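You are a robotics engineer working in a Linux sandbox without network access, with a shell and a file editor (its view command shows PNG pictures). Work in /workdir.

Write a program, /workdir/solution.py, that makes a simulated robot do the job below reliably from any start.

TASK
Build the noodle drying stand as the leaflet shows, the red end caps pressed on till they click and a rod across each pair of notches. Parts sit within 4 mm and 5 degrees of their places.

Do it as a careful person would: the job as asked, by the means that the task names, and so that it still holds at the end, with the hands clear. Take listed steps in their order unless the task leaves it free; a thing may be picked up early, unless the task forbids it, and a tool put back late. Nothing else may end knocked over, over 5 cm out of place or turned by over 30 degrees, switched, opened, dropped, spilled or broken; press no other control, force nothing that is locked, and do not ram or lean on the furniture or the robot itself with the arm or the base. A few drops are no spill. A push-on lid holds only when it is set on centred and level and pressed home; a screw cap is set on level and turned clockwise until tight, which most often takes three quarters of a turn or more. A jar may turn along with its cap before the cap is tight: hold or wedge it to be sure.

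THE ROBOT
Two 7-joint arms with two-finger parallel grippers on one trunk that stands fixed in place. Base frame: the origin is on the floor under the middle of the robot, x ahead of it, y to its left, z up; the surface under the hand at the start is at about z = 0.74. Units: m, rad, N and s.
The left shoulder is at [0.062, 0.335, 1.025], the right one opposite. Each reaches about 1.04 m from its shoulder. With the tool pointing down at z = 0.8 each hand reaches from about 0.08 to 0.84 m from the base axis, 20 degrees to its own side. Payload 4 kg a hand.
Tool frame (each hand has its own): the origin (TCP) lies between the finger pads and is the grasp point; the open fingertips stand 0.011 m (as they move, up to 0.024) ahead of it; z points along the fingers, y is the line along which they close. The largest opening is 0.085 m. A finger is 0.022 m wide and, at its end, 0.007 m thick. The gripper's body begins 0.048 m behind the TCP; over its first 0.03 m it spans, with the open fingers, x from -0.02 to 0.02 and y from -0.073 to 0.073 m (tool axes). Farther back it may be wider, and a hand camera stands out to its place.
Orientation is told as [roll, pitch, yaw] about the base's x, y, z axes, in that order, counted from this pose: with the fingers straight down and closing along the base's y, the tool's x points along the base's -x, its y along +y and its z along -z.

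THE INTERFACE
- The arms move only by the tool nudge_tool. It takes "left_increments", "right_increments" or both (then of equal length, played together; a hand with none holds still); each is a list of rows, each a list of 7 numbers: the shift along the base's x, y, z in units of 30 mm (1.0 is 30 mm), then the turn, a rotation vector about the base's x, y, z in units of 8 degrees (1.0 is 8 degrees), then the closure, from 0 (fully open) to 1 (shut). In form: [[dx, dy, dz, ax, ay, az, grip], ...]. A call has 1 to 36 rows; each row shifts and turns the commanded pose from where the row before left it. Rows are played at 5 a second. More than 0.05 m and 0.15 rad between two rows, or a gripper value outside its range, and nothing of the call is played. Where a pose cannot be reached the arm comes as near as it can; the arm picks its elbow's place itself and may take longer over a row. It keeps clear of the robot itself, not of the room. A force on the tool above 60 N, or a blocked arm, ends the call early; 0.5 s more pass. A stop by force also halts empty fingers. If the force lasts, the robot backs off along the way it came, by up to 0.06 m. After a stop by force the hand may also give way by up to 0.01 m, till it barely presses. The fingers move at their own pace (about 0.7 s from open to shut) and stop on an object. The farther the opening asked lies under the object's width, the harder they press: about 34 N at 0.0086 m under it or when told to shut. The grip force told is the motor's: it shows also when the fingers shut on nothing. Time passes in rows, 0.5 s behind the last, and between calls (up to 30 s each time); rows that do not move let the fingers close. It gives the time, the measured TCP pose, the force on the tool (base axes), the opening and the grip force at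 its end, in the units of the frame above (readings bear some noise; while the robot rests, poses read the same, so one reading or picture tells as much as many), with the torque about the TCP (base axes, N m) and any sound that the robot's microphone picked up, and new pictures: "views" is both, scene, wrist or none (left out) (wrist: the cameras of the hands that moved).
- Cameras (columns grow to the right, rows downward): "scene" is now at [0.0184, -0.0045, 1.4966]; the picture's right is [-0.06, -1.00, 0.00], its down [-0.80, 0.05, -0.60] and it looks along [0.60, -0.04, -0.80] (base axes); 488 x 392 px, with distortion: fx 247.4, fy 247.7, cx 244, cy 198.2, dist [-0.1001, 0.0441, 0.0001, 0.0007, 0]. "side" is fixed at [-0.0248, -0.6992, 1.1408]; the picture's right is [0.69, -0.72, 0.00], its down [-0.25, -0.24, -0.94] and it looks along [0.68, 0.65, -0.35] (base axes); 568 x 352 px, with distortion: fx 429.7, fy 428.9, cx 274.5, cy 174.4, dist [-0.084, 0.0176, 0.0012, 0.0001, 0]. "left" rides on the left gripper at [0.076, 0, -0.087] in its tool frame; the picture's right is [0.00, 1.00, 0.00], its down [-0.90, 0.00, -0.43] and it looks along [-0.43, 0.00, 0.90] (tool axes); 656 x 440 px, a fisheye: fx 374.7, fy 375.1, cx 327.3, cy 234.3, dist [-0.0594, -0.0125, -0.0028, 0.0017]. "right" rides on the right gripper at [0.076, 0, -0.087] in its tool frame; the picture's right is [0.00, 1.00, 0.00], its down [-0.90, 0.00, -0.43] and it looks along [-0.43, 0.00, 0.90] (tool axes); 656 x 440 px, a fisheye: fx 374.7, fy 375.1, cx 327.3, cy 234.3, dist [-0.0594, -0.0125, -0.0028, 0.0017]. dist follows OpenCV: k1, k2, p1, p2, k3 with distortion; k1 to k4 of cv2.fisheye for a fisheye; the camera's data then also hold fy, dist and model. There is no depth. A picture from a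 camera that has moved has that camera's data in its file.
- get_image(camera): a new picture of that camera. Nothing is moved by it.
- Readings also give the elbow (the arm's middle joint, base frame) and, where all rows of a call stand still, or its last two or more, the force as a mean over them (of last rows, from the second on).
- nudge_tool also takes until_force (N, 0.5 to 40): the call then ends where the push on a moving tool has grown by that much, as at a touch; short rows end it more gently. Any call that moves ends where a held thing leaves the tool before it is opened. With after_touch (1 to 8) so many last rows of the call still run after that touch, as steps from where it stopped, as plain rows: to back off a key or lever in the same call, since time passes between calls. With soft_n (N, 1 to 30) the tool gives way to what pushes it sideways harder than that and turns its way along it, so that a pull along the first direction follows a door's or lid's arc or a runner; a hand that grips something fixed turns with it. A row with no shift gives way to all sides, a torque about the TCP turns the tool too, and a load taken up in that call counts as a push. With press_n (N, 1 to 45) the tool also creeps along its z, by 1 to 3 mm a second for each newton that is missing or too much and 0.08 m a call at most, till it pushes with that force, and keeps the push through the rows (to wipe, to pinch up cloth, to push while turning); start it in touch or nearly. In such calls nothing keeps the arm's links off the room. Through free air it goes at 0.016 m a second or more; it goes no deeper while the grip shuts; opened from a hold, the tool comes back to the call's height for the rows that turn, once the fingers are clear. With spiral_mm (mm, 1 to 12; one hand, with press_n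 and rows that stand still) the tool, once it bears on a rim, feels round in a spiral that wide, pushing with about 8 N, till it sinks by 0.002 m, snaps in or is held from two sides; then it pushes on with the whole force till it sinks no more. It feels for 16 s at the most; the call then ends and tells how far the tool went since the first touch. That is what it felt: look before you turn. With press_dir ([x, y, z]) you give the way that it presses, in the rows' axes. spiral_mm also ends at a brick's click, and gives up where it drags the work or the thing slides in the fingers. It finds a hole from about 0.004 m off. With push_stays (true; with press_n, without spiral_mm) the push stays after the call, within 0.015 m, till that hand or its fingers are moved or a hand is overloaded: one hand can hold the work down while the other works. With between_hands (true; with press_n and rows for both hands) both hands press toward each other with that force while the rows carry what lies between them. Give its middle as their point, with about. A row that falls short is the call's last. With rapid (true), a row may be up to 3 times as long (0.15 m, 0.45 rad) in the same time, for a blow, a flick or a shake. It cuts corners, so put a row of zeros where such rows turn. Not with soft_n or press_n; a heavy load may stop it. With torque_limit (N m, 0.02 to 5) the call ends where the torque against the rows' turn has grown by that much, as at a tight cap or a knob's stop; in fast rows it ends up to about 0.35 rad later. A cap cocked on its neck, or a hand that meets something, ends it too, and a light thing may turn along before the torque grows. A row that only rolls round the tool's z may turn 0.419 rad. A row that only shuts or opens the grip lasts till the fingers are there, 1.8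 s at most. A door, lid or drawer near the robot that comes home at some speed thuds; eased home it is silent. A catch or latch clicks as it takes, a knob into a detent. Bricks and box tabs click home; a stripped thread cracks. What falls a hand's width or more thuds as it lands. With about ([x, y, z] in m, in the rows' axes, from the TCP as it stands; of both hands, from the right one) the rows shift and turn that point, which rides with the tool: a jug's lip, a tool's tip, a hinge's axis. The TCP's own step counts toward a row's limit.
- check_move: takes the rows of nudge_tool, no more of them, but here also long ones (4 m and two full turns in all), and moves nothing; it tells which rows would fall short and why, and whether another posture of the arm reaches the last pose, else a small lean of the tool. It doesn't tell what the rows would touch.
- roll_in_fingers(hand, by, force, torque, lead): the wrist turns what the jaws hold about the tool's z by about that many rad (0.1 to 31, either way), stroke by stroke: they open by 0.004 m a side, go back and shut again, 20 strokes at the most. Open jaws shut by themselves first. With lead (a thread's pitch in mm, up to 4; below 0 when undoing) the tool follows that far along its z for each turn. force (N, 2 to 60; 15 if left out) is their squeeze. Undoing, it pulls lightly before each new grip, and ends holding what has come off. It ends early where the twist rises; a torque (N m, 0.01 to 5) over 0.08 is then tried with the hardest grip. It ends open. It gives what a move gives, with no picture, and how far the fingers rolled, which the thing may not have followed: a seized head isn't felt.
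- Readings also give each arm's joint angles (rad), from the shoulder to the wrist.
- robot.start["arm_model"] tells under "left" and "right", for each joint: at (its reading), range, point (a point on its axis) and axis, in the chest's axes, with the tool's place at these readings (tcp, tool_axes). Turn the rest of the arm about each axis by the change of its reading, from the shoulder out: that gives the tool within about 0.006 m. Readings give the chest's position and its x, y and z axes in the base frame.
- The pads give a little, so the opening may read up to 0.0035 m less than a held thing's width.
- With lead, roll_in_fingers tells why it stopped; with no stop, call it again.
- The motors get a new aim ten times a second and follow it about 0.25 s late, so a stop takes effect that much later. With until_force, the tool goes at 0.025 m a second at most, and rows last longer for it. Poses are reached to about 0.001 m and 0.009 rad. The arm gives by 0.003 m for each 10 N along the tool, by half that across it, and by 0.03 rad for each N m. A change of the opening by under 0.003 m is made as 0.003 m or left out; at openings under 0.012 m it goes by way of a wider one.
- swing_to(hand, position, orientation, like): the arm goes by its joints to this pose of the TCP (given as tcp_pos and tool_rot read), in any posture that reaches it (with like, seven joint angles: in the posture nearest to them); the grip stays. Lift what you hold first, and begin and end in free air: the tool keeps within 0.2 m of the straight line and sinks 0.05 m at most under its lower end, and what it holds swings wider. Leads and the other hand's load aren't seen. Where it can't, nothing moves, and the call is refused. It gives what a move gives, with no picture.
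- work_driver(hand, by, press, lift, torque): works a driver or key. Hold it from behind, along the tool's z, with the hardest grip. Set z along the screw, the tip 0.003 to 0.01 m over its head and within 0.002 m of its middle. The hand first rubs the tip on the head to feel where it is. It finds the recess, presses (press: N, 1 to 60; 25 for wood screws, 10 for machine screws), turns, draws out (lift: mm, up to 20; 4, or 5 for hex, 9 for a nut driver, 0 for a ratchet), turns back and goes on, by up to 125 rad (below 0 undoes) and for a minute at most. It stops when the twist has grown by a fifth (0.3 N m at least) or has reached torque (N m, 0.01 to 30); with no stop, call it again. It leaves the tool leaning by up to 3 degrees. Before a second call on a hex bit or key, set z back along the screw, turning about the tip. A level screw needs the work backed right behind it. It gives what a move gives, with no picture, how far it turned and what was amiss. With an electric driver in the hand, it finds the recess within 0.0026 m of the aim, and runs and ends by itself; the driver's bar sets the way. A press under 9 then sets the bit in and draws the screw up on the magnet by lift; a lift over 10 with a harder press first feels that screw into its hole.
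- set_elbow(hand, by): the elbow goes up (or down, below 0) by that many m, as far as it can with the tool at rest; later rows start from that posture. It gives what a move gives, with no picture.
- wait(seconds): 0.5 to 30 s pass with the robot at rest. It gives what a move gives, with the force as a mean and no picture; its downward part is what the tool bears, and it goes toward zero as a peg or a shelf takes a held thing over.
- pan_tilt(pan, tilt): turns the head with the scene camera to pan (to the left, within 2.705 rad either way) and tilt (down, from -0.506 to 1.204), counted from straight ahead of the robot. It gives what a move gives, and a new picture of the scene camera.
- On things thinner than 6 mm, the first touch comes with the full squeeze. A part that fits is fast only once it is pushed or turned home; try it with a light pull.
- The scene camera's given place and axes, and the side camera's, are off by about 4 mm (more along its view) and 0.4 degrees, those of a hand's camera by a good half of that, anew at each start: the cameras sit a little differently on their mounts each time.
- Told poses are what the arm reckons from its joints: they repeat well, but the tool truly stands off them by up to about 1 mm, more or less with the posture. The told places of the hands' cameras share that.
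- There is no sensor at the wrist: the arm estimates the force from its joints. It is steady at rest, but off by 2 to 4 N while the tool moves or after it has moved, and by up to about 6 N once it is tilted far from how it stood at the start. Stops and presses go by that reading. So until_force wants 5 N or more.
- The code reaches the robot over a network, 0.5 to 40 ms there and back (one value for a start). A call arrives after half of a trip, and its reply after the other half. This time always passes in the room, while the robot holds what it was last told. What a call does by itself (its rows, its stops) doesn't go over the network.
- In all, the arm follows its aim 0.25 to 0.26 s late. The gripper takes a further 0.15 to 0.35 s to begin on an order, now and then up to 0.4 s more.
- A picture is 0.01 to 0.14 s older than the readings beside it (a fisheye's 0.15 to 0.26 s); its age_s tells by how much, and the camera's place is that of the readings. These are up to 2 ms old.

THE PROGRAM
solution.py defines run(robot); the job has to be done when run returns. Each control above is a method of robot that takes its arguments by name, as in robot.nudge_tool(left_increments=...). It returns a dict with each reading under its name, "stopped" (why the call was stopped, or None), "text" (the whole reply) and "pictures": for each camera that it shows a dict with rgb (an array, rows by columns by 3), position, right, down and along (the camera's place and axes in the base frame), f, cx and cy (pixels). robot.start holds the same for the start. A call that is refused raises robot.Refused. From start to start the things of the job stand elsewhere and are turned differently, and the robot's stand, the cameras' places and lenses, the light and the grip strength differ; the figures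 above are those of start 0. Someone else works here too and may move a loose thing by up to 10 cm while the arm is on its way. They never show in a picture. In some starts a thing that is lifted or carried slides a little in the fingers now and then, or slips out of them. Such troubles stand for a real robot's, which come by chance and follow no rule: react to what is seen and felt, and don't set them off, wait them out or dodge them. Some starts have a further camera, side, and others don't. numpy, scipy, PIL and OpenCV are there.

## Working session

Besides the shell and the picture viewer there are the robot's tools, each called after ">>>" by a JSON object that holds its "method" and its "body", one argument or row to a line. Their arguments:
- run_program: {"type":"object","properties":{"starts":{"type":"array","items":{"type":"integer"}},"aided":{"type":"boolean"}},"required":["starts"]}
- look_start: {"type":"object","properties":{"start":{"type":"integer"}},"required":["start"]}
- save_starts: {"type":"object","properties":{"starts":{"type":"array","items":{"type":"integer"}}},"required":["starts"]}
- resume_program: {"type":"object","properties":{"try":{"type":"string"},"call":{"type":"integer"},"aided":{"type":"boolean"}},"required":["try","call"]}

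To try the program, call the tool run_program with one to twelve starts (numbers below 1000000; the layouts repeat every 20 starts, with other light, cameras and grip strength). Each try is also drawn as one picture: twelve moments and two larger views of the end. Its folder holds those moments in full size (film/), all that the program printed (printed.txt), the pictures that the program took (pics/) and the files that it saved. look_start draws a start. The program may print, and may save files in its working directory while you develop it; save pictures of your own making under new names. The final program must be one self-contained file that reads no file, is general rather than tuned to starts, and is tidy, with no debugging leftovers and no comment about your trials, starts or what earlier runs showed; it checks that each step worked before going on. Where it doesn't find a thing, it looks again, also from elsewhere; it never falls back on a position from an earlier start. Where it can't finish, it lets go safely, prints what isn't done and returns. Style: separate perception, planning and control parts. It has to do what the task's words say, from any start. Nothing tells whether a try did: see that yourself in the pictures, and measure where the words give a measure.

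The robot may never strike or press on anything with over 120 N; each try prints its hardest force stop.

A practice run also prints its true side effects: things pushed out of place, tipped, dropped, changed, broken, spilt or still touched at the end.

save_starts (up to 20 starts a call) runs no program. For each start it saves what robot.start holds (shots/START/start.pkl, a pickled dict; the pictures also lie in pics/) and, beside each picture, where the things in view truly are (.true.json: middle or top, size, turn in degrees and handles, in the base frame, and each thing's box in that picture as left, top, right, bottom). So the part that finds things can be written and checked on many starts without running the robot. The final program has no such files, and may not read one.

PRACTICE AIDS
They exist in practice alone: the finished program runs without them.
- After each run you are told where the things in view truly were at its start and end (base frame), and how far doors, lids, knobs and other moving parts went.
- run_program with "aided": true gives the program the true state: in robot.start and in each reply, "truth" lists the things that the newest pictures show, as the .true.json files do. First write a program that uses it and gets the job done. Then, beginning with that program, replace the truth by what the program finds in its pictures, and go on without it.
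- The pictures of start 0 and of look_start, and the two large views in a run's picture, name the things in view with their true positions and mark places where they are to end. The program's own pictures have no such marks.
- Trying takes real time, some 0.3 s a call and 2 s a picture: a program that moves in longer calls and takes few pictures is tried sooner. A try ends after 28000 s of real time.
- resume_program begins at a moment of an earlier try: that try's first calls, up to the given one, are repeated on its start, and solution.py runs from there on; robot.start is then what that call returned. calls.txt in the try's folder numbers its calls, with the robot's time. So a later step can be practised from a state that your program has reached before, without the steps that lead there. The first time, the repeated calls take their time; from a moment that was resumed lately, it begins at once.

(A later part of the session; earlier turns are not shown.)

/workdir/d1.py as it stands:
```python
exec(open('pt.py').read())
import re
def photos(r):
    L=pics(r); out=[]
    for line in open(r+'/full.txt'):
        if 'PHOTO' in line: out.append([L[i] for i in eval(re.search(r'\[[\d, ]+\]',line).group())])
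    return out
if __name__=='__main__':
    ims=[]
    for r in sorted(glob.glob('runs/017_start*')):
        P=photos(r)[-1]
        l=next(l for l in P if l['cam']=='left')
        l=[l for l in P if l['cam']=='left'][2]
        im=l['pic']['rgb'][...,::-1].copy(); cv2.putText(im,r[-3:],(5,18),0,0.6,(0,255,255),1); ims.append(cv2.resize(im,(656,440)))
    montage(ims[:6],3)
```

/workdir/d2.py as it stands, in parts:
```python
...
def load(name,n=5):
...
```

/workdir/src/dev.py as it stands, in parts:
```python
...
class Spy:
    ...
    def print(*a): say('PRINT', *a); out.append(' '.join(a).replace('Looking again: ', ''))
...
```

```bash
cd /workdir; sed -n '/c91 SURVEY/,/c130 SETDOWN/p' runs/018_start404/full.txt | cut -c1-200; echo; sed -n '/c275 SURVEY/,/c314 SETDOWN/p' runs/018_start409/full.txt | cut -c1-200 | head -30; cat show.py; python show.py 018_start409 78 83
```

```text
 171.4 c91 SURVEY 8.4s True [24, 25, 26, 27, 28, 29, 30, 31, 32, 33] filled 1 lacking [0, 0, 0, 0] [('post', [0.443, -0.338, 0.831], 1.0), ('post', [0.554, -0.338, 0.831], 1.0), ('post', [0.516, -0.22
 171.4 c91   choose 2.9s 4
 171.4 c91 PICK right post [0.516, -0.221, 0.767] [-0.144, 0.962, 0.232] at [0.513, -0.201, 0.779] lean [-0.49, -0.07] yaw -1.4 out [0.0, 0.0, 0.05] q [-0.7, 0.4, -0.4, 1.1, 0.2, 1.6, 1.9]
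 190.2 c95   look 34 pick post right
 190.2 c95   grasp post 0.94 0.95 n110 [0.3, -0.2, 0.5] rot 0.2 terr [0.4, -1.0, -0.6] tilt 77
 193.9 c97     right 11 [0.5131, -0.2024, 0.7798] F [-5.1, 1.4, 1.3] w 0.0291  
 196.6 c99     right 3 [0.5139, -0.2027, 0.788] F [-3.5, -0.8, -1.0] w 0.0155  
 201.7 c102   look 35 hover post1 right
 201.7 c102   load 0.89 0.86 n109 [-1.5, 0.8, -0.2] rot -0.3 terr [1.1, -0.4, -1.4] tilt 0 0.0s
 201.7 c102   refit_stand base 0.98 0.82 n57 [0.6, -0.3, -0.1] rot 0.2 terr [0.8, -1.2, -0.6] tilt 0
 201.7 c102   lined up at [0.485, 0.081, 0.858] lean [0.82, 0.17] yaw -1.4
 204.5 c104     right 12 [0.4853, 0.0819, 0.8811] F [-0.3, 2.0, 0.9] w 0.0155 stopped in row 6 (right hand): the force on the tool changed by as muc 
 204.5 c104   lower False off [0.6, 1.0, 23.2]
 206.3 c107   look 36 hover post1 right
 206.3 c107   load 0.91 0.88 n108 [0.4, 0.1, -0.2] rot -0.0 terr [1.8, -0.7, -1.9] tilt 0 0.0s
 206.3 c107   refit_stand base 0.95 0.87 n58 [0.5, -0.3, -0.1] rot 0.2 terr [1.3, -1.5, -0.7] tilt 0
 206.3 c107   lined up at [0.486, 0.081, 0.857] lean [0.82, 0.17] yaw -1.4
 209.1 c109     right 12 [0.4869, 0.0809, 0.8801] F [-0.5, -1.4, 2.6] w 0.0155 stopped in row 6 (right hand): the force on the tool changed by as muc 
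 209.1 c109   lower False off [1.3, 0.2, 22.7]
 211.0 c112   look 37 hover post1 right
 211.0 c112   load 0.94 0.84 n108 [1.2, 0.0, -3.1] rot -0.7 terr [1.5, -0.6, -0.6] tilt 1 0.0s
 211.0 c112   refit_stand base 0.95 0.82 n58 [0.1, 0.5, -0.0] rot 0.1 terr [1.4, -1.0, -0.7] tilt 0
 211.0 c112   lined up at [0.485, 0.082, 0.854] lean [0.83, 0.17] yaw -1.4
 213.6 c114     right 13 [0.4855, 0.0811, 0.88] F [0.7, 0.2, 0.5] w 0.0155 stopped in row 5 (right hand): the force on the tool changed by as muc 
 213.6 c114   lower False off [0.2, -1.3, 25.7]
 215.4 c117   look 38 hover post1 right
 215.4 c117   load 0.95 0.82 n108 [0.1, 0.1, -0.1] rot 0.0 terr [1.0, -0.7, -0.2] tilt 0 0.0s
 215.4 c117   refit_stand base 0.95 0.87 n58 [0.1, -0.1, -0.1] rot 0.0 terr [1.5, -1.2, -0.8] tilt 0
 215.4 c117   lined up at [0.485, 0.082, 0.854] lean [0.83, 0.17] yaw -1.4
 218.0 c119     right 13 [0.4849, 0.0851, 0.88] F [-1.1, 0.9, 1.7] w 0.0155 stopped in row 5 (right hand): the force on the tool changed by as muc 
 218.0 c119   lower False off [-0.5, 2.8, 25.9]
 219.8 c122   look 39 hover post1 right
 219.8 c122   load 0.92 0.86 n108 [0.2, -0.1, 0.0] rot -0.0 terr [1.7, -0.5, -0.5] tilt 0 0.0s
 219.8 c122   refit_stand base 0.95 0.76 n56 [-0.0, 0.2, -0.0] rot 0.1 terr [1.5, -1.0, -0.8] tilt 0
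 219.8 c122   lined up at [0.485, 0.082, 0.854] lean [0.83, 0.17] yaw -1.4
 222.5 c124     right 13 [0.4863, 0.0764, 0.88] F [-2.4, 2.3, 1.1] w 0.0155 stopped in row 6 (right hand): the force on the tool changed by as muc 
 222.5 c124   lower False off [0.9, -5.8, 25.9]
 224.3 c127   look 40 hover post1 right
 224.3 c127   load 0.92 0.86 n108 [0.2, -0.1, 0.1] rot -0.1 terr [1.4, -0.4, 0.4] tilt 0 0.0s
 224.3 c127   refit_stand base 0.93 0.82 n58 [-0.3, -0.1, -0.1] rot 0.2 terr [1.2, -1.1, -0.9] tilt 0
 224.3 c127   lined up at [0.485, 0.082, 0.854] lean [0.83, 0.17] yaw -1.4
 226.8 c129     right 12 [0.4838, 0.0873, 0.8803] F [0.2, 0.6, 0.9] w 0.0155 stopped in row 5 (right hand): the force on the tool changed by as muc 
 226.8 c129   lower False off [-1.1, 5.6, 26.4]
 227.7 c130 PRINT Looking again: a post does not go into its seat.
 227.7 c130 SETDOWN 85

 674.1 c275 SURVEY 46.3s False [88, 89, 90, 91, 92, 93, 94, 95, 96, 97, 98, 99, 100, 101, 102, 103, 104, 105, 106, 107, 108, 109, 110, 111] filled 3 lacking [0, 0, 0, 0] [('post', [0.432, -0.179, 0.74
 674.1 c275   choose 1.2s 8
 674.1 c275 PICK right post [0.432, -0.179, 0.748] [0.007, 1.0, 0.0] at [0.432, -0.219, 0.768] lean [-0.5, 0.0] yaw -1.6 out [0.0, 0.0, 0.05] q [-0.2, 0.4, 0.4, 1.2, -0.2, 1.6, 2.1]
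 712.0 c279   look 112 pick post right
 712.0 c279   grasp post 0.92 0.75 n49 [1.5, 1.4, -0.2] rot 0.1 terr [0.8, 1.8, -0.3] tilt 90
 715.5 c281     right 10 [0.4339, -0.2164, 0.7674] F [0.1, -1.4, 1.0] w 0.0287  
 718.1 c283     right 3 [0.4337, -0.2164, 0.7761] F [1.3, -2.1, -1.2] w 0.0156  
 723.5 c286   look 113 hover post3 right
 723.5 c286   load 0.89 0.82 n57 [-0.0, -0.1, 0.0] rot 0.0 terr [1.3, 0.7, 2.7] tilt 0 0.0s
 723.5 c286   refit_stand base 0.95 0.94 n135 [-0.4, -0.3, 0.2] rot 0.2 terr [0.5, 0.4, -0.2] tilt 0
 723.5 c286   lined up at [0.474, -0.188, 0.797] lean [1.07, 0.01] yaw -1.6
 726.0 c288     right 12 [0.4735, -0.1879, 0.8232] F [-1.3, 1.0, 0.5] w 0.0156 stopped in row 5 (right hand): the force on the tool changed by as muc 
 726.0 c288   lower False off [-0.3, 0.6, 26.0]
 727.8 c291   look 114 hover post3 right
 727.8 c291   load 0.91 0.75 n57 [0.1, 0.2, 0.0] rot -0.2 terr [1.0, 0.4, 2.4] tilt 0 0.0s
 727.8 c291   refit_stand base 0.96 0.94 n133 [1.4, 0.2, 0.1] rot 0.2 terr [1.9, 0.6, -0.1] tilt 0
 727.8 c291   lined up at [0.475, -0.188, 0.797] lean [1.07, 0.0] yaw -1.6
 730.4 c293     right 12 [0.4746, -0.188, 0.823] F [-1.9, -0.3, 0.4] w 0.0156 stopped in row 5 (right hand): the force on the tool changed by as muc 
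 730.4 c293   lower False off [-0.1, 0.3, 26.2]
 732.2 c296   look 115 hover post3 right
 732.2 c296   load 0.91 0.68 n57 [0.5, -0.2, 0.0] rot -0.1 terr [0.9, 0.2, 3.0] tilt 0 0.0s
 732.2 c296   refit_stand base 0.95 0.94 n135 [-0.2, 0.2, -0.1] rot 0.1 terr [1.7, 0.8, -0.2] tilt 0
 732.2 c296   lined up at [0.475, -0.188, 0.796] lean [1.08, 0.0] yaw -1.6
 736.0 c298     right 12 [0.475, -0.1899, 0.8017] F [-1.2, 3.4, 0.6] w 0.0156 stopped in row 11 (right hand): the force on the tool changed by as mu 
 736.0 c298   lower False off [0.3, -1.7, 5.3]
 737.9 c301   look 116 hover post3 right
 737.9 c301   load 0.91 0.75 n57 [-0.7, 0.0, -0.0] rot 0.7 terr [0.6, 1.0, 1.8] tilt 2 0.0s
 737.9 c301   refit_stand base 0.95 0.94 n132 [-0.2, -0.6, 0.2] rot 0.0 terr [1.5, 0.3, -0.0] tilt 0
 737.9 c301   lined up at [0.475, -0.189, 0.797] lean [1.06, 0.01] yaw -1.6
 740.5 c303     right 13 [0.4745, -0.1864, 0.8242] F [-1.6, -1.0, 1.0] w 0.0156 stopped in row 5 (right hand): the force on the tool changed by as muc 
import sys,pickle,cv2,numpy as np
def pics(run):
    L=[l for l in pickle.load(open(run+'/log.pkl','rb')) if l.get('t','pic')=='pic']
    for l in L:
        if l['pic']['rgb'].ndim<3: l['pic']['rgb']=cv2.imdecode(l['pic']['rgb'],1)
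    return L
def montage(ims,cols=3,out='tmp/a.png'):
    ims=list(ims)
    while len(ims)%cols: ims.append(0*ims[0])
    cv2.imwrite(out,np.vstack([np.hstack(ims[i:i+cols]) for i in range(0,len(ims),cols)]))
if __name__=='__main__':
    L=pics(sys.argv[1])
    if len(sys.argv)==2:
        print(' | '.join(f"{i} {l['tag']}" for i,l in enumerate(L))); sys.exit()
    ims=[]
    for i in map(int,sys.argv[2:]):
        im=cv2.resize(L[i]['pic']['rgb'][...,::-1],(656,440)); cv2.putText(im,f"{i} {L[i]['tag']}",(5,18),0,0.6,(0,255,255),1); ims.append(im)
    montage(ims)Traceback (most recent call last):
  File "/workdir/show.py", line 12, in <module>
    L=pics(sys.argv[1])
  File "/workdir/show.py", line 3, in pics
    L=[l for l in pickle.load(open(run+'/log.pkl','rb')) if l.get('t','pic')=='pic']
                              ~~~~^^^^^^^^^^^^^^^^^^^^^
FileNotFoundError: [Errno 2] No such file or directory: '018_start409/log.pkl'
```

View /workdir/tmp/a.png

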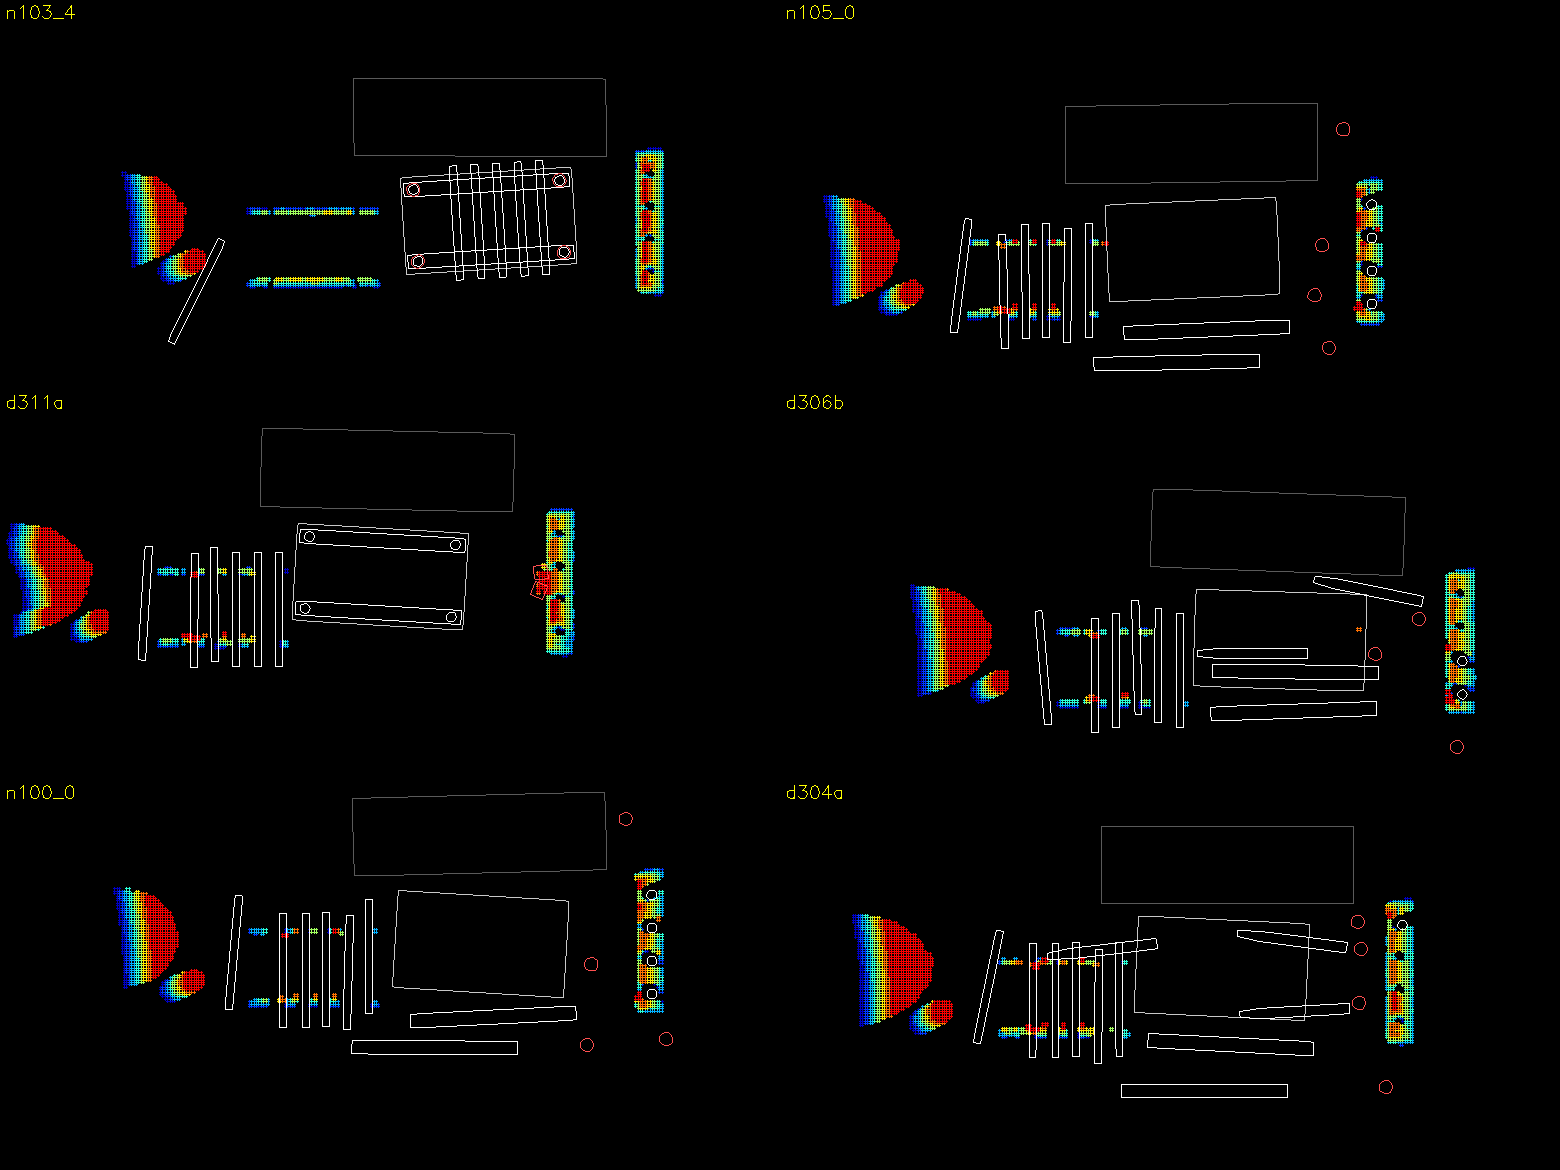

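```bash
cd /workdir; python show.py runs/018_start404 35 36 ; cp tmp/a.png tmp/b.png; python show.py runs/018_start409 78 83 113; python - <<'E'
import cv2,numpy as np
a=cv2.imread('tmp/a.png');b=cv2.imread('tmp/b.png');cv2.imwrite('tmp/a.png',np.vstack([a,b]))
E
cat > solution.py <<'E'
import numpy as np
def run(robot):
    def show(tag, r):
        p = [(np.round(t['centre'], 4).tolist(), t['tilt']) for t in (r.get('truth') or []) if ('post' in t['name'] or 'base' in t['name']) and t['centre'][1] > -0.25]
        print(tag, r['time_s'], r['right_tcp_pos'], r['right_force'], r['right_grip_width'], r['stopped'], p)
    n = robot.nudge_tool
    show('start', robot.start)
    show('look', n(right_increments=[[0,0,0,0,0,0,1]], views='wrist'))
    r = n(right_increments=[[0,0,0,0,0,0,1]]*3, press_n=10, press_dir=[0,0,-1], spiral_mm=4, views='wrist')
    show('spiral', r); print(r['text'][:700])
    show('look', n(right_increments=[[0,0,0,0,0,0,1]], views='wrist'))
E
```

```text
(no output)
```

>>> {"method": "resume_program", "body": {
  "try": "018_start404",
  "call": 104,
  "aided": true
}}

```text
start 404: the program ran to its end; ended at 224 s after 3 calls; force stops 0; side effects: dryer post2 is still touched; picture: runs/022_start404/film.png
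truly, at the start (base frame, m): wooden base middle [0.537, -0.036, 0.755], turned -93.0 degrees; post middle [0.608, -0.337, 0.831], turned -90.0 degrees; post middle [0.553, -0.337, 0.831], turned -90.0 degrees; post middle [0.498, -0.337, 0.831], turned -90.0 degrees; post middle [0.443, -0.337, 0.831], turned -90.0 degrees; notched rail middle [0.409, -0.051, 0.75], turned -93.0 degrees; notched rail middle [0.332, -0.008, 0.75], turned -90.0 degrees; noodle rod middle [0.483, 0.134, 0.758], turned -90.0 degrees; noodle rod middle [0.471, 0.169, 0.758], turned -91.0 degrees; noodle rod middle [0.483, 0.206, 0.758], turned -90.0 degrees; noodle rod middle [0.483, 0.24, 0.758], turned -90.0 degrees; noodle rod middle [0.483, 0.278, 0.758], turned -90.0 degrees; noodle rod middle [0.506, 0.352, 0.746], turned -101.0 degrees; red end cap middle [0.613, -0.263, 0.751], turned 108.0 degrees; red end cap middle [0.568, -0.268, 0.751], turned -69.0 degrees; red end cap middle [0.478, -0.266, 0.751], turned 166.0 degrees
truly, at the end (base frame, m): wooden base middle [0.535, -0.039, 0.755], turned -93.0 degrees; post middle [0.603, 0.079, 0.836], turned -139.0 degrees; post middle [0.553, -0.337, 0.831], turned -90.0 degrees; post middle [0.483, 0.088, 0.837], turned 135.0 degrees; post middle [0.443, -0.337, 0.831], turned -90.0 degrees; notched rail middle [0.409, -0.051, 0.75], turned -93.0 degrees; notched rail middle [0.332, -0.008, 0.75], turned -90.0 degrees; noodle rod middle [0.483, 0.134, 0.758], turned -90.0 degrees; noodle rod middle [0.471, 0.169, 0.758], turned -91.0 degrees; noodle rod middle [0.483, 0.206, 0.758], turned -90.0 degrees; noodle rod middle [0.483, 0.24, 0.758], turned -90.0 degrees; noodle rod middle [0.483, 0.278, 0.758], turned -90.0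 degrees; noodle rod middle [0.506, 0.352, 0.746], turned -101.0 degrees; red end cap middle [0.613, -0.263, 0.751], turned 108.0 degrees; red end cap middle [0.568, -0.268, 0.751], turned -69.0 degrees; red end cap middle [0.446, -0.262, 0.751], turned 137.0 degrees
start 204.5 [0.4852, 0.082, 0.8813] [-0.3, 2.0, 0.9] 0.0155 stopped in row 6 (right hand): the force on the tool changed by as much as was asked; the commanded pose now lies on the row's line, as far along as the tool got [([0.537, -0.036, 0.755], 0), ([0.602, 0.082, 0.836], 0), ([0.483, 0.09, 0.861], 0)]
look 205.2 [0.4855, 0.081, 0.8814] [-0.3, 2.6, 0.6] 0.0155 None [([0.537, -0.036, 0.755], 0), ([0.602, 0.082, 0.836], 0), ([0.483, 0.089, 0.861], 0)]
spiral 223.8 [0.4852, 0.0816, 0.8546] [-3.5, 1.0, 8.6] 0.0155 None [([0.535, -0.039, 0.755], 0), ([0.603, 0.079, 0.836], 0), ([0.483, 0.088, 0.837], 1)]
time_s: 223.8
left_tcp_pos: [0.4998, 0.5298, 1.0999]
left_tool_rot: [0.0, -0.002, 1.571]
left_force: [1.6, -0.8, -0.2]
left_mean force: [0.9, -0.85, -0.88]
left_ft_torque: [0.16, 0.18, -0.07]
left_grip_width: 0.0853
left_gripper_force: 0.0
left_joint angles: [-0.552, 0.424, -0.209, 1.155, 0.087, 1.571, 1.932]
left_elbow: [0.2039, 0.4251, 1.4091]
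right_tcp_pos: [0.4852, 0.0816, 0.8546]
right_tool_rot: [-0.004, 0.846, -1.368]
right_force: [-3.5, 1.0, 8.6]
right_mean force: [-1.11, 1.13, 7.29]
right_ft_torque: [0.11, 0.43, 0.23]
right_grip_width: 0.0155
right_gripper_force: 25.4
right_joint angles: [-0.155, 1.107, -0.976, 1.611, 0.0, 0.524, 1.421]
right_elbow: [0.4282, -0.396, 1.2179]
right joi
look 224.5 [0.4852, 0.0816, 0.8546] [-3.3, 1.1, 8.4] 0.0155 None [([0.535, -0.039, 0.755], 0), ([0.603, 0.079, 0.836], 0), ([0.483, 0.088, 0.837], 1)]
```

View /workdir/tmp/a.png

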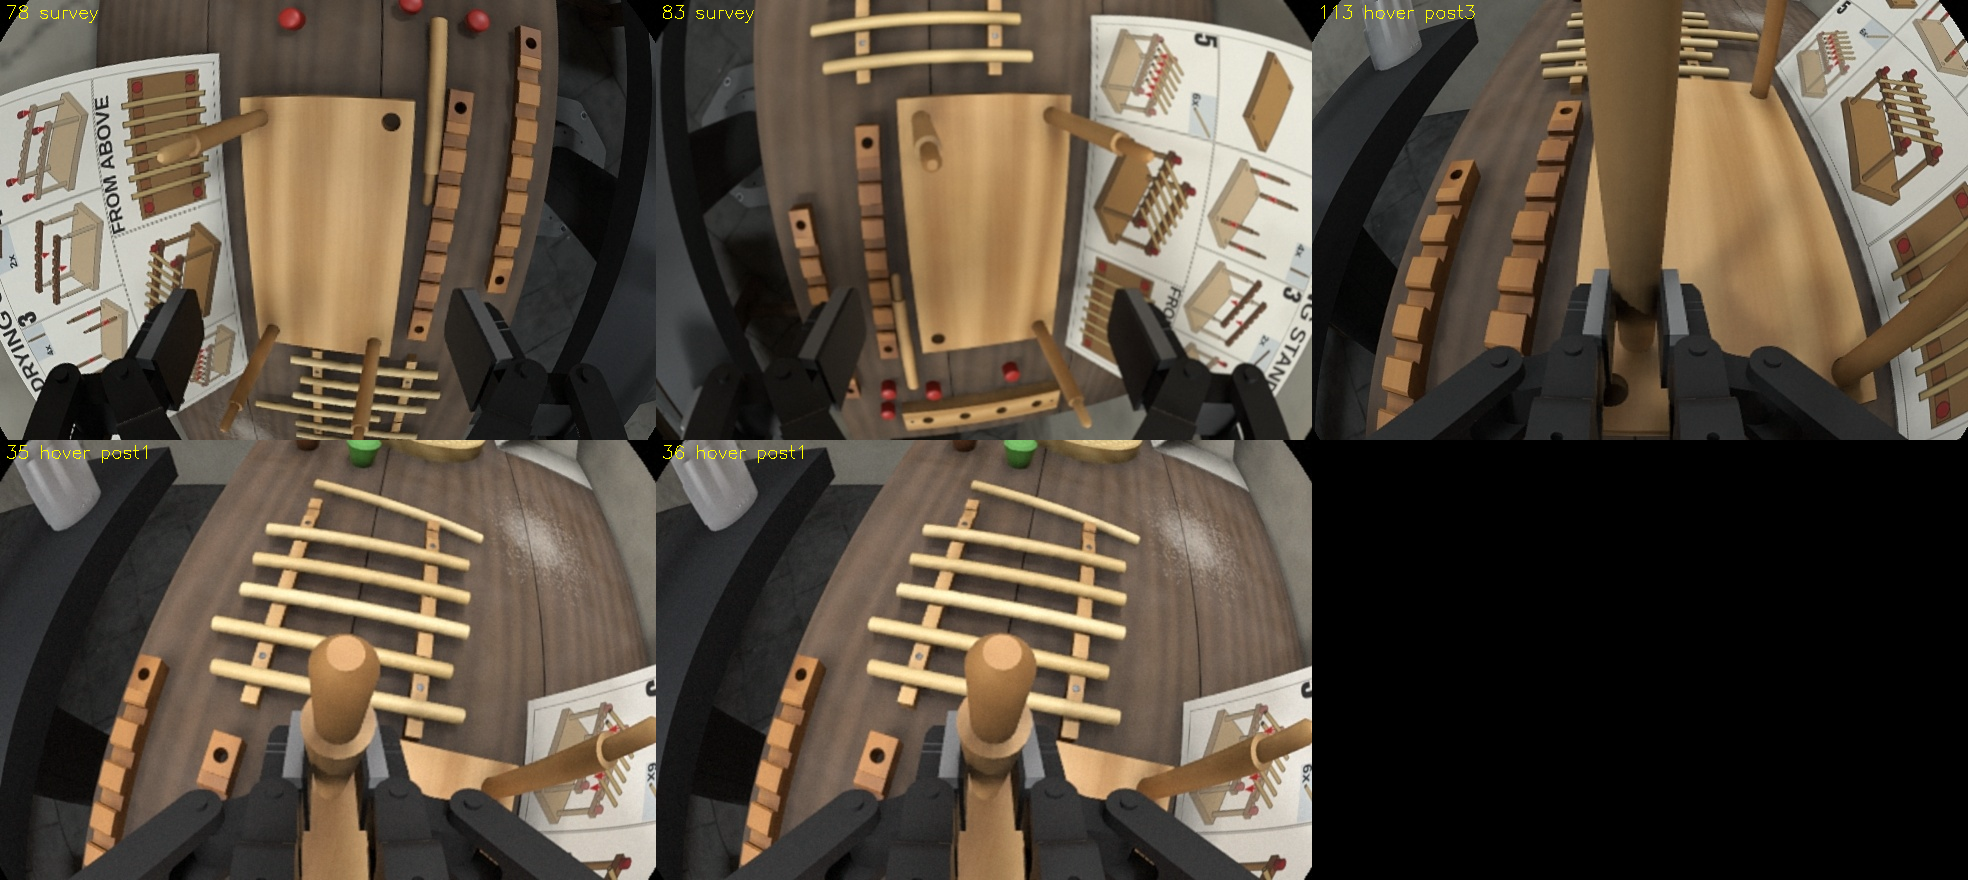

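```bash
cd /workdir; cat > t9.py <<'E'
import glob,re,collections
C=collections.defaultdict(list)
for f in sorted(glob.glob('runs/01[3-8]*/full.txt')):
    kind=None; lean=None; first=True
    for l in open(f):
        m=re.search(r'look \d+ hover (\D+)\d',l)
        if m: kind=m.group(1)
        m=re.search(r'lined up at .* lean \[(.*), (.*)\] yaw',l)
        if m: lean=(float(m.group(1))**2+float(m.group(2))**2)**.5
        if 'PICK' in l: first=True
        if 'PASSED' in l: kind='x'
        m=re.search(r'lower (\w+) off \[(.*)\]',l)
        if m and first:
            C[kind, 'lean' if lean>0.4 else 'vert'].append((m.group(1)=='True', float(m.group(2).split(',')[2]), f[5:18])); first=False
for k,v in sorted(C.items()):
    print(k,len(v),'fail',[(x[1],x[2]) for x in v if not x[0]],'depths',sorted(round(x[1]) for x in v if x[0])[-6:])
E
python t9.py; grep -A12 PASSED runs/018_start401/full.txt | grep -E "lined|lower|right 1|left 1" | cut -c1-150
```

```text
('cap', 'lean') 10 fail [(9.1, '015_start101/'), (11.2, '015_start102/')] depths [2, 2, 2, 2, 2, 4]
('cap', 'vert') 27 fail [(5.6, '013_start8/fu'), (6.3, '013_start8/fu')] depths [2, 2, 2, 3, 3, 3]
('post', 'lean') 6 fail [(23.2, '018_start404/'), (26.0, '018_start409/')] depths [0, 0, 1, 2]
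('post', 'vert') 65 fail [(23.6, '013_start6/fu'), (25.9, '013_start8/fu'), (25.5, '013_start8/fu'), (23.1, '015_start101/'), (23.9, '015_start101/'), (24.2, '015_start105/'), (24.6, '015_start107/'), (24.3, '015_start109/')] depths [1, 1, 2, 2, 2, 2]
('rail', 'vert') 27 fail [] depths [0, 0, 0, 1, 1, 1]
('rod', 'lean') 24 fail [] depths [1, 1, 1, 1, 1, 2]
('rod', 'vert') 23 fail [] depths [1, 1, 2, 2, 2, 2]
 320.9 c128   lined up at [0.651, 0.078, 0.898] lean [-0.0, -0.01] yaw 3.1
 325.2 c130     left 12 [0.6511, 0.0776, 0.9003] F [0.1, -0.1, 0.9] w 0.0158 stopped in row 12 (left hand): the force on the tool changed by as muc 
 325.2 c130   lower True off [0.5, -0.6, 2.0]
 600.6 c246   lined up at [0.514, -0.157, 0.89] lean [-0.0, 0.0] yaw 2.0
 604.6 c248     left 12 [0.5143, -0.157, 0.8904] F [-0.9, 1.7, 4.2] w 0.0158  
 604.6 c248   lower True off [0.1, 0.3, 0.6]
 925.8 c383   lined up at [0.529, 0.038, 0.924] lean [-0.03, 0.0] yaw 1.5
 930.3 c385     left 15 [0.5292, 0.0388, 0.9247] F [-2.1, -0.2, 2.8] w 0.0221  
 930.3 c385   lower True off [0.1, 0.3, 0.4]
```

```bash
cd /workdir; cp tmp/keep_solution.py solution.py; cat pt.py | head -40; cat d2.py; ls tmp/sets | tr '\n' ' '; cat par.sh; cat > t10.py <<'E'
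import pickle,sys,numpy as np
for run,idx in (('018_start409',(54,78,88)),('018_start412',(37,40,98,108,118,144))):
    L=pickle.load(open('runs/%s/log.pkl'%run,'rb'))
    for i in idx:
        B=L[i]['bodies']; lf=[b for b in B if b[0]=='leaflet'][0]
        for b in B:
            if b[0]=='post' and 0.8<abs(b[2][2,2])<0.97:
                for t in (-0.07,0,0.07):
                    q=(b[1]+t*b[2][:,2]-lf[1])@lf[2]; print(run,i,t,np.round(q,3),'gap',round((q[2]*np.tan(0.436)-q[0])*np.cos(0.436),4),end=' | ')
                print()
E
python t10.py
```

```text
import sys,time,importlib.util
import glob
exec(''.join(open(f).read() for f in sorted(glob.glob('src/[1-5]_*.py'))))
from show import pics,montage
def mkview(l):
    tool=Pose(*l['pose'])
    if l['cam'] not in SIDE: return View(l['pic'])
    return View(l['pic'],tool,l['w'])
def draw(v,bodies,others=(),sc=1,mask=True):
    im=np.clip(v.rgb,0,255).astype(np.uint8)[...,::-1].copy()
    if mask: im[v.unblocked<0.5]+=np.uint8([40,0,0])
    im=cv2.resize(im,None,fx=sc,fy=sc,interpolation=cv2.INTER_CUBIC)
    for b in bodies:
        m=Matches(v,b,[s for o in bodies if o is not b for s in o.solids()]+list(others),2.0)
        for p,ok in zip(v.project(m.points),m.found&(np.abs(m.offsets)<1.3)):
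            cv2.circle(im,tuple(np.round(((p+0.5)*sc-0.5)*16).astype(int)),12,(0,255,0) if ok else (255,0,255),-1,cv2.LINE_AA,4)
    return im

def setup(r):
    L=pics(r); out={}
    for h in SIDE:
        V=[mkview(l) for l in L if l['cam']==h]
        b=fit_body(Body('base',find_base(V[0])),V[:1],(),LYING_FLAT,reaches=(12,8,6,4,2)).pose
        x,f=calibrate(V,b)
        for v in V: v.remount(x)
        c=table_colour(V,f)
        for v in V: v.materials=materials(v.rgb,c)
        out[h]=(V,f,c,x)
    return L,out

KIND={'noodle rod':'rod','notched rail':'rail','post':'post','red end cap':'cap','wooden base':'base'}
def tbody(t):
    k=KIND[t['name']]; y=np.radians(t['yaw'])
    if k=='base': R=turn((y+np.pi/2)*UP)
    elif k=='rail': R=axes_along(heading(y))
    elif t['tilt']>45: R=axes_along(heading(y+np.pi/2))
    else: R=np.eye(3)
    return Body(k,Pose(t['centre'],R))
def truths(L):
    T={}
# finder test on photo sets: d2.py N_PER_ARM [set names]
exec(open('d1.py').read().split("if __name__")[0])
import pickle,os
def allsets():
    if not os.path.exists('tmp/sets'):
        os.makedirs('tmp/sets')
    return sorted(os.path.basename(f)[:-4] for f in glob.glob('tmp/sets/*.pkl'))
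def store(name,P,L):
    out=[]
    for l in P:
        src=next(m for m in L if m['cam']==l['cam'] and m['colour'] is not None); l=dict(l); l['mount'],l['colour']=src['mount'],src['colour']
        l['pic']=dict(l['pic']); l['pic']['rgb']=cv2.imencode('.png',l['pic']['rgb'])[1]; out.append(l)
    pickle.dump(out,open('tmp/sets/%s.pkl'%name,'wb'))
def load(name,n=5):
    P=pickle.load(open('tmp/sets/%s.pkl'%name,'rb'))
    T={}
    for l in P:
        for t in l['truth'] or []:
            if t['name'] in KIND and t['name']!='wooden base' and not any(KIND[t['name']]==KIND[u['name']] and np.linalg.norm(np.subtract(t['centre'],u['centre']))<0.004 for u in T.values()): T[len(T)]=t
    S=[l for h in SIDE for l in [l for l in P if l['cam']==h][:n]]
    for l in S: l['pic']['rgb']=cv2.imdecode(l['pic']['rgb'],1)
    V=[logview(l) for l in S]; s=unpk(P[-1]['bodies'][0]); B=Bench(s.pose); B.stand=s; B.table=P[-1]['table']
    return B,V,list(T.values())
def report(B,T):
    got=[p for p in B.loose+B.stand.pieces()[1:]]; s=''; used=set()
    for t in T:
        k=KIND[t['name']]; c=[(np.linalg.norm(p.pose.p-t['centre']),i) for i,p in enumerate(got) if p.kind==k]
        d,i=min(c+[(9,-1)])
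        if d>0.012: s+=' MISS %s%s t%d'%(k,np.round(t['centre'],3).tolist(),t['tilt']); continue
        used.add(i); p=got[i]; up=p.pose.R[2,0] if k=='rail' else p.pose.axis[2]; tilt=np.degrees(np.arccos(np.clip(up,-1,1)))
        dt=abs(tilt-t['tilt']) if k!='rod' else abs(min(tilt,180-tilt)-min(t['tilt'],180-t['tilt']))
        if i<len(B.loose) and (d>0.0035 or dt>8) or d>0.006: s+=' off %s%s %.1fmm t%d/%d'%(k,np.round(t['centre'],3).tolist(),d*1e3,tilt,t['tilt'])
    for i,p in enumerate(got):
        if i not in used and not (p.kind=='cap' and sum(KIND[t['name']]=='cap' for t in T)<4): s+=' FALSE %s%s'%(p.kind,np.round(p.pose.p,3).tolist())
    return 'filled %d lack %s'%(len(B.stand.filled),[B.lacking(k) for k in SEATS])+s
if __name__=='__main__':
    for name in sys.argv[2:] or allsets():
        B,V,T=load(name,int(sys.argv[1])); t=time.time(); ok=B.survey(V); print(name,"" if ok else "UNSURE",'%.0fs'%(time.time()-t),report(B,T),flush=True)
d300a.pkl d300b.pkl d302a.pkl d302b.pkl d304a.pkl d304b.pkl d306a.pkl d306b.pkl d306c.pkl d309a.pkl d309b.pkl d309c.pkl d311a.pkl d311b.pkl d311c.pkl d313a.pkl d313b.pkl d313c.pkl d317a.pkl d317b.pkl n100_0.pkl n100_2.pkl n101_0.pkl n103_0.pkl n103_4.pkl n105_0.pkl n107_0.pkl n109_0.pkl n109_1.pkl n6_14.pkl #!/bin/bash
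# par.sh script arg names...: run in two halves
s=$1; a=$2; shift; shift; n=("$@"); [ ${#n[@]} = 0 ] && n=($(ls tmp/sets | sed 's/.pkl//'))
A=(); B=(); for i in ${!n[@]}; do (( i%2 )) && B+=(${n[$i]}) || A+=(${n[$i]}); done
export OMP_NUM_THREADS=1 OPENBLAS_NUM_THREADS=1
timeout ${TO:-570} python $s $a ${A[@]} > tmp/o1.txt 2>&1 & timeout ${TO:-570} python $s $a ${B[@]} > tmp/o2.txt 2>&1; wait; sort -s -k1,1 tmp/o1.txt tmp/o2.txt | cut -c1-${W:-300}
018_start409 54 -0.07 [ 0.046 -0.089  0.118] gap 0.0082 | 018_start409 54 0 [ 0.011 -0.089  0.057] gap 0.0142 | 018_start409 54 0.07 [-0.024 -0.088 -0.004] gap 0.0203 | 
018_start409 78 -0.07 [ 0.045 -0.106  0.118] gap 0.0093 | 018_start409 78 0 [ 0.01  -0.106  0.057] gap 0.0149 | 018_start409 78 0.07 [-0.024 -0.105 -0.004] gap 0.0205 | 
018_start409 88 -0.07 [ 0.043 -0.094  0.118] gap 0.0104 | 018_start409 88 0 [ 0.008 -0.094  0.057] gap 0.0164 | 018_start409 88 0.07 [-0.026 -0.093 -0.004] gap 0.0224 | 
018_start412 37 -0.07 [ 0.039 -0.097  0.122] gap 0.0163 | 018_start412 37 0 [ 0.004 -0.097  0.061] gap 0.0218 | 018_start412 37 0.07 [-0.03  -0.097  0.   ] gap 0.0272 | 
018_start412 40 -0.07 [ 0.039 -0.097  0.122] gap 0.0163 | 018_start412 40 0 [ 0.004 -0.097  0.061] gap 0.0218 | 018_start412 40 0.07 [-0.03  -0.097  0.   ] gap 0.0272 | 
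018_start412 98 -0.07 [ 0.039 -0.097  0.122] gap 0.0167 | 018_start412 98 0 [ 0.005 -0.096  0.061] gap 0.0211 | 018_start412 98 0.07 [-0.028 -0.095 -0.001] gap 0.0254 | 
018_start412 108 -0.07 [ 0.044 -0.112  0.117] gap 0.0094 | 018_start412 108 0 [ 0.009 -0.111  0.057] gap 0.0162 | 018_start412 108 0.07 [-0.027 -0.11  -0.004] gap 0.023 | 
018_start412 118 -0.07 [ 0.038 -0.098  0.123] gap 0.0176 | 018_start412 118 0 [ 0.005 -0.098  0.061] gap 0.0216 | 018_start412 118 0.07 [-0.029 -0.097 -0.   ] gap 0.0256 | 
018_start412 144 -0.07 [ 0.048 -0.083  0.117] gap 0.0062 | 018_start412 144 0 [ 0.013 -0.083  0.056] gap 0.0119 | 018_start412 144 0.07 [-0.022 -0.083 -0.005] gap 0.0177 | 
```

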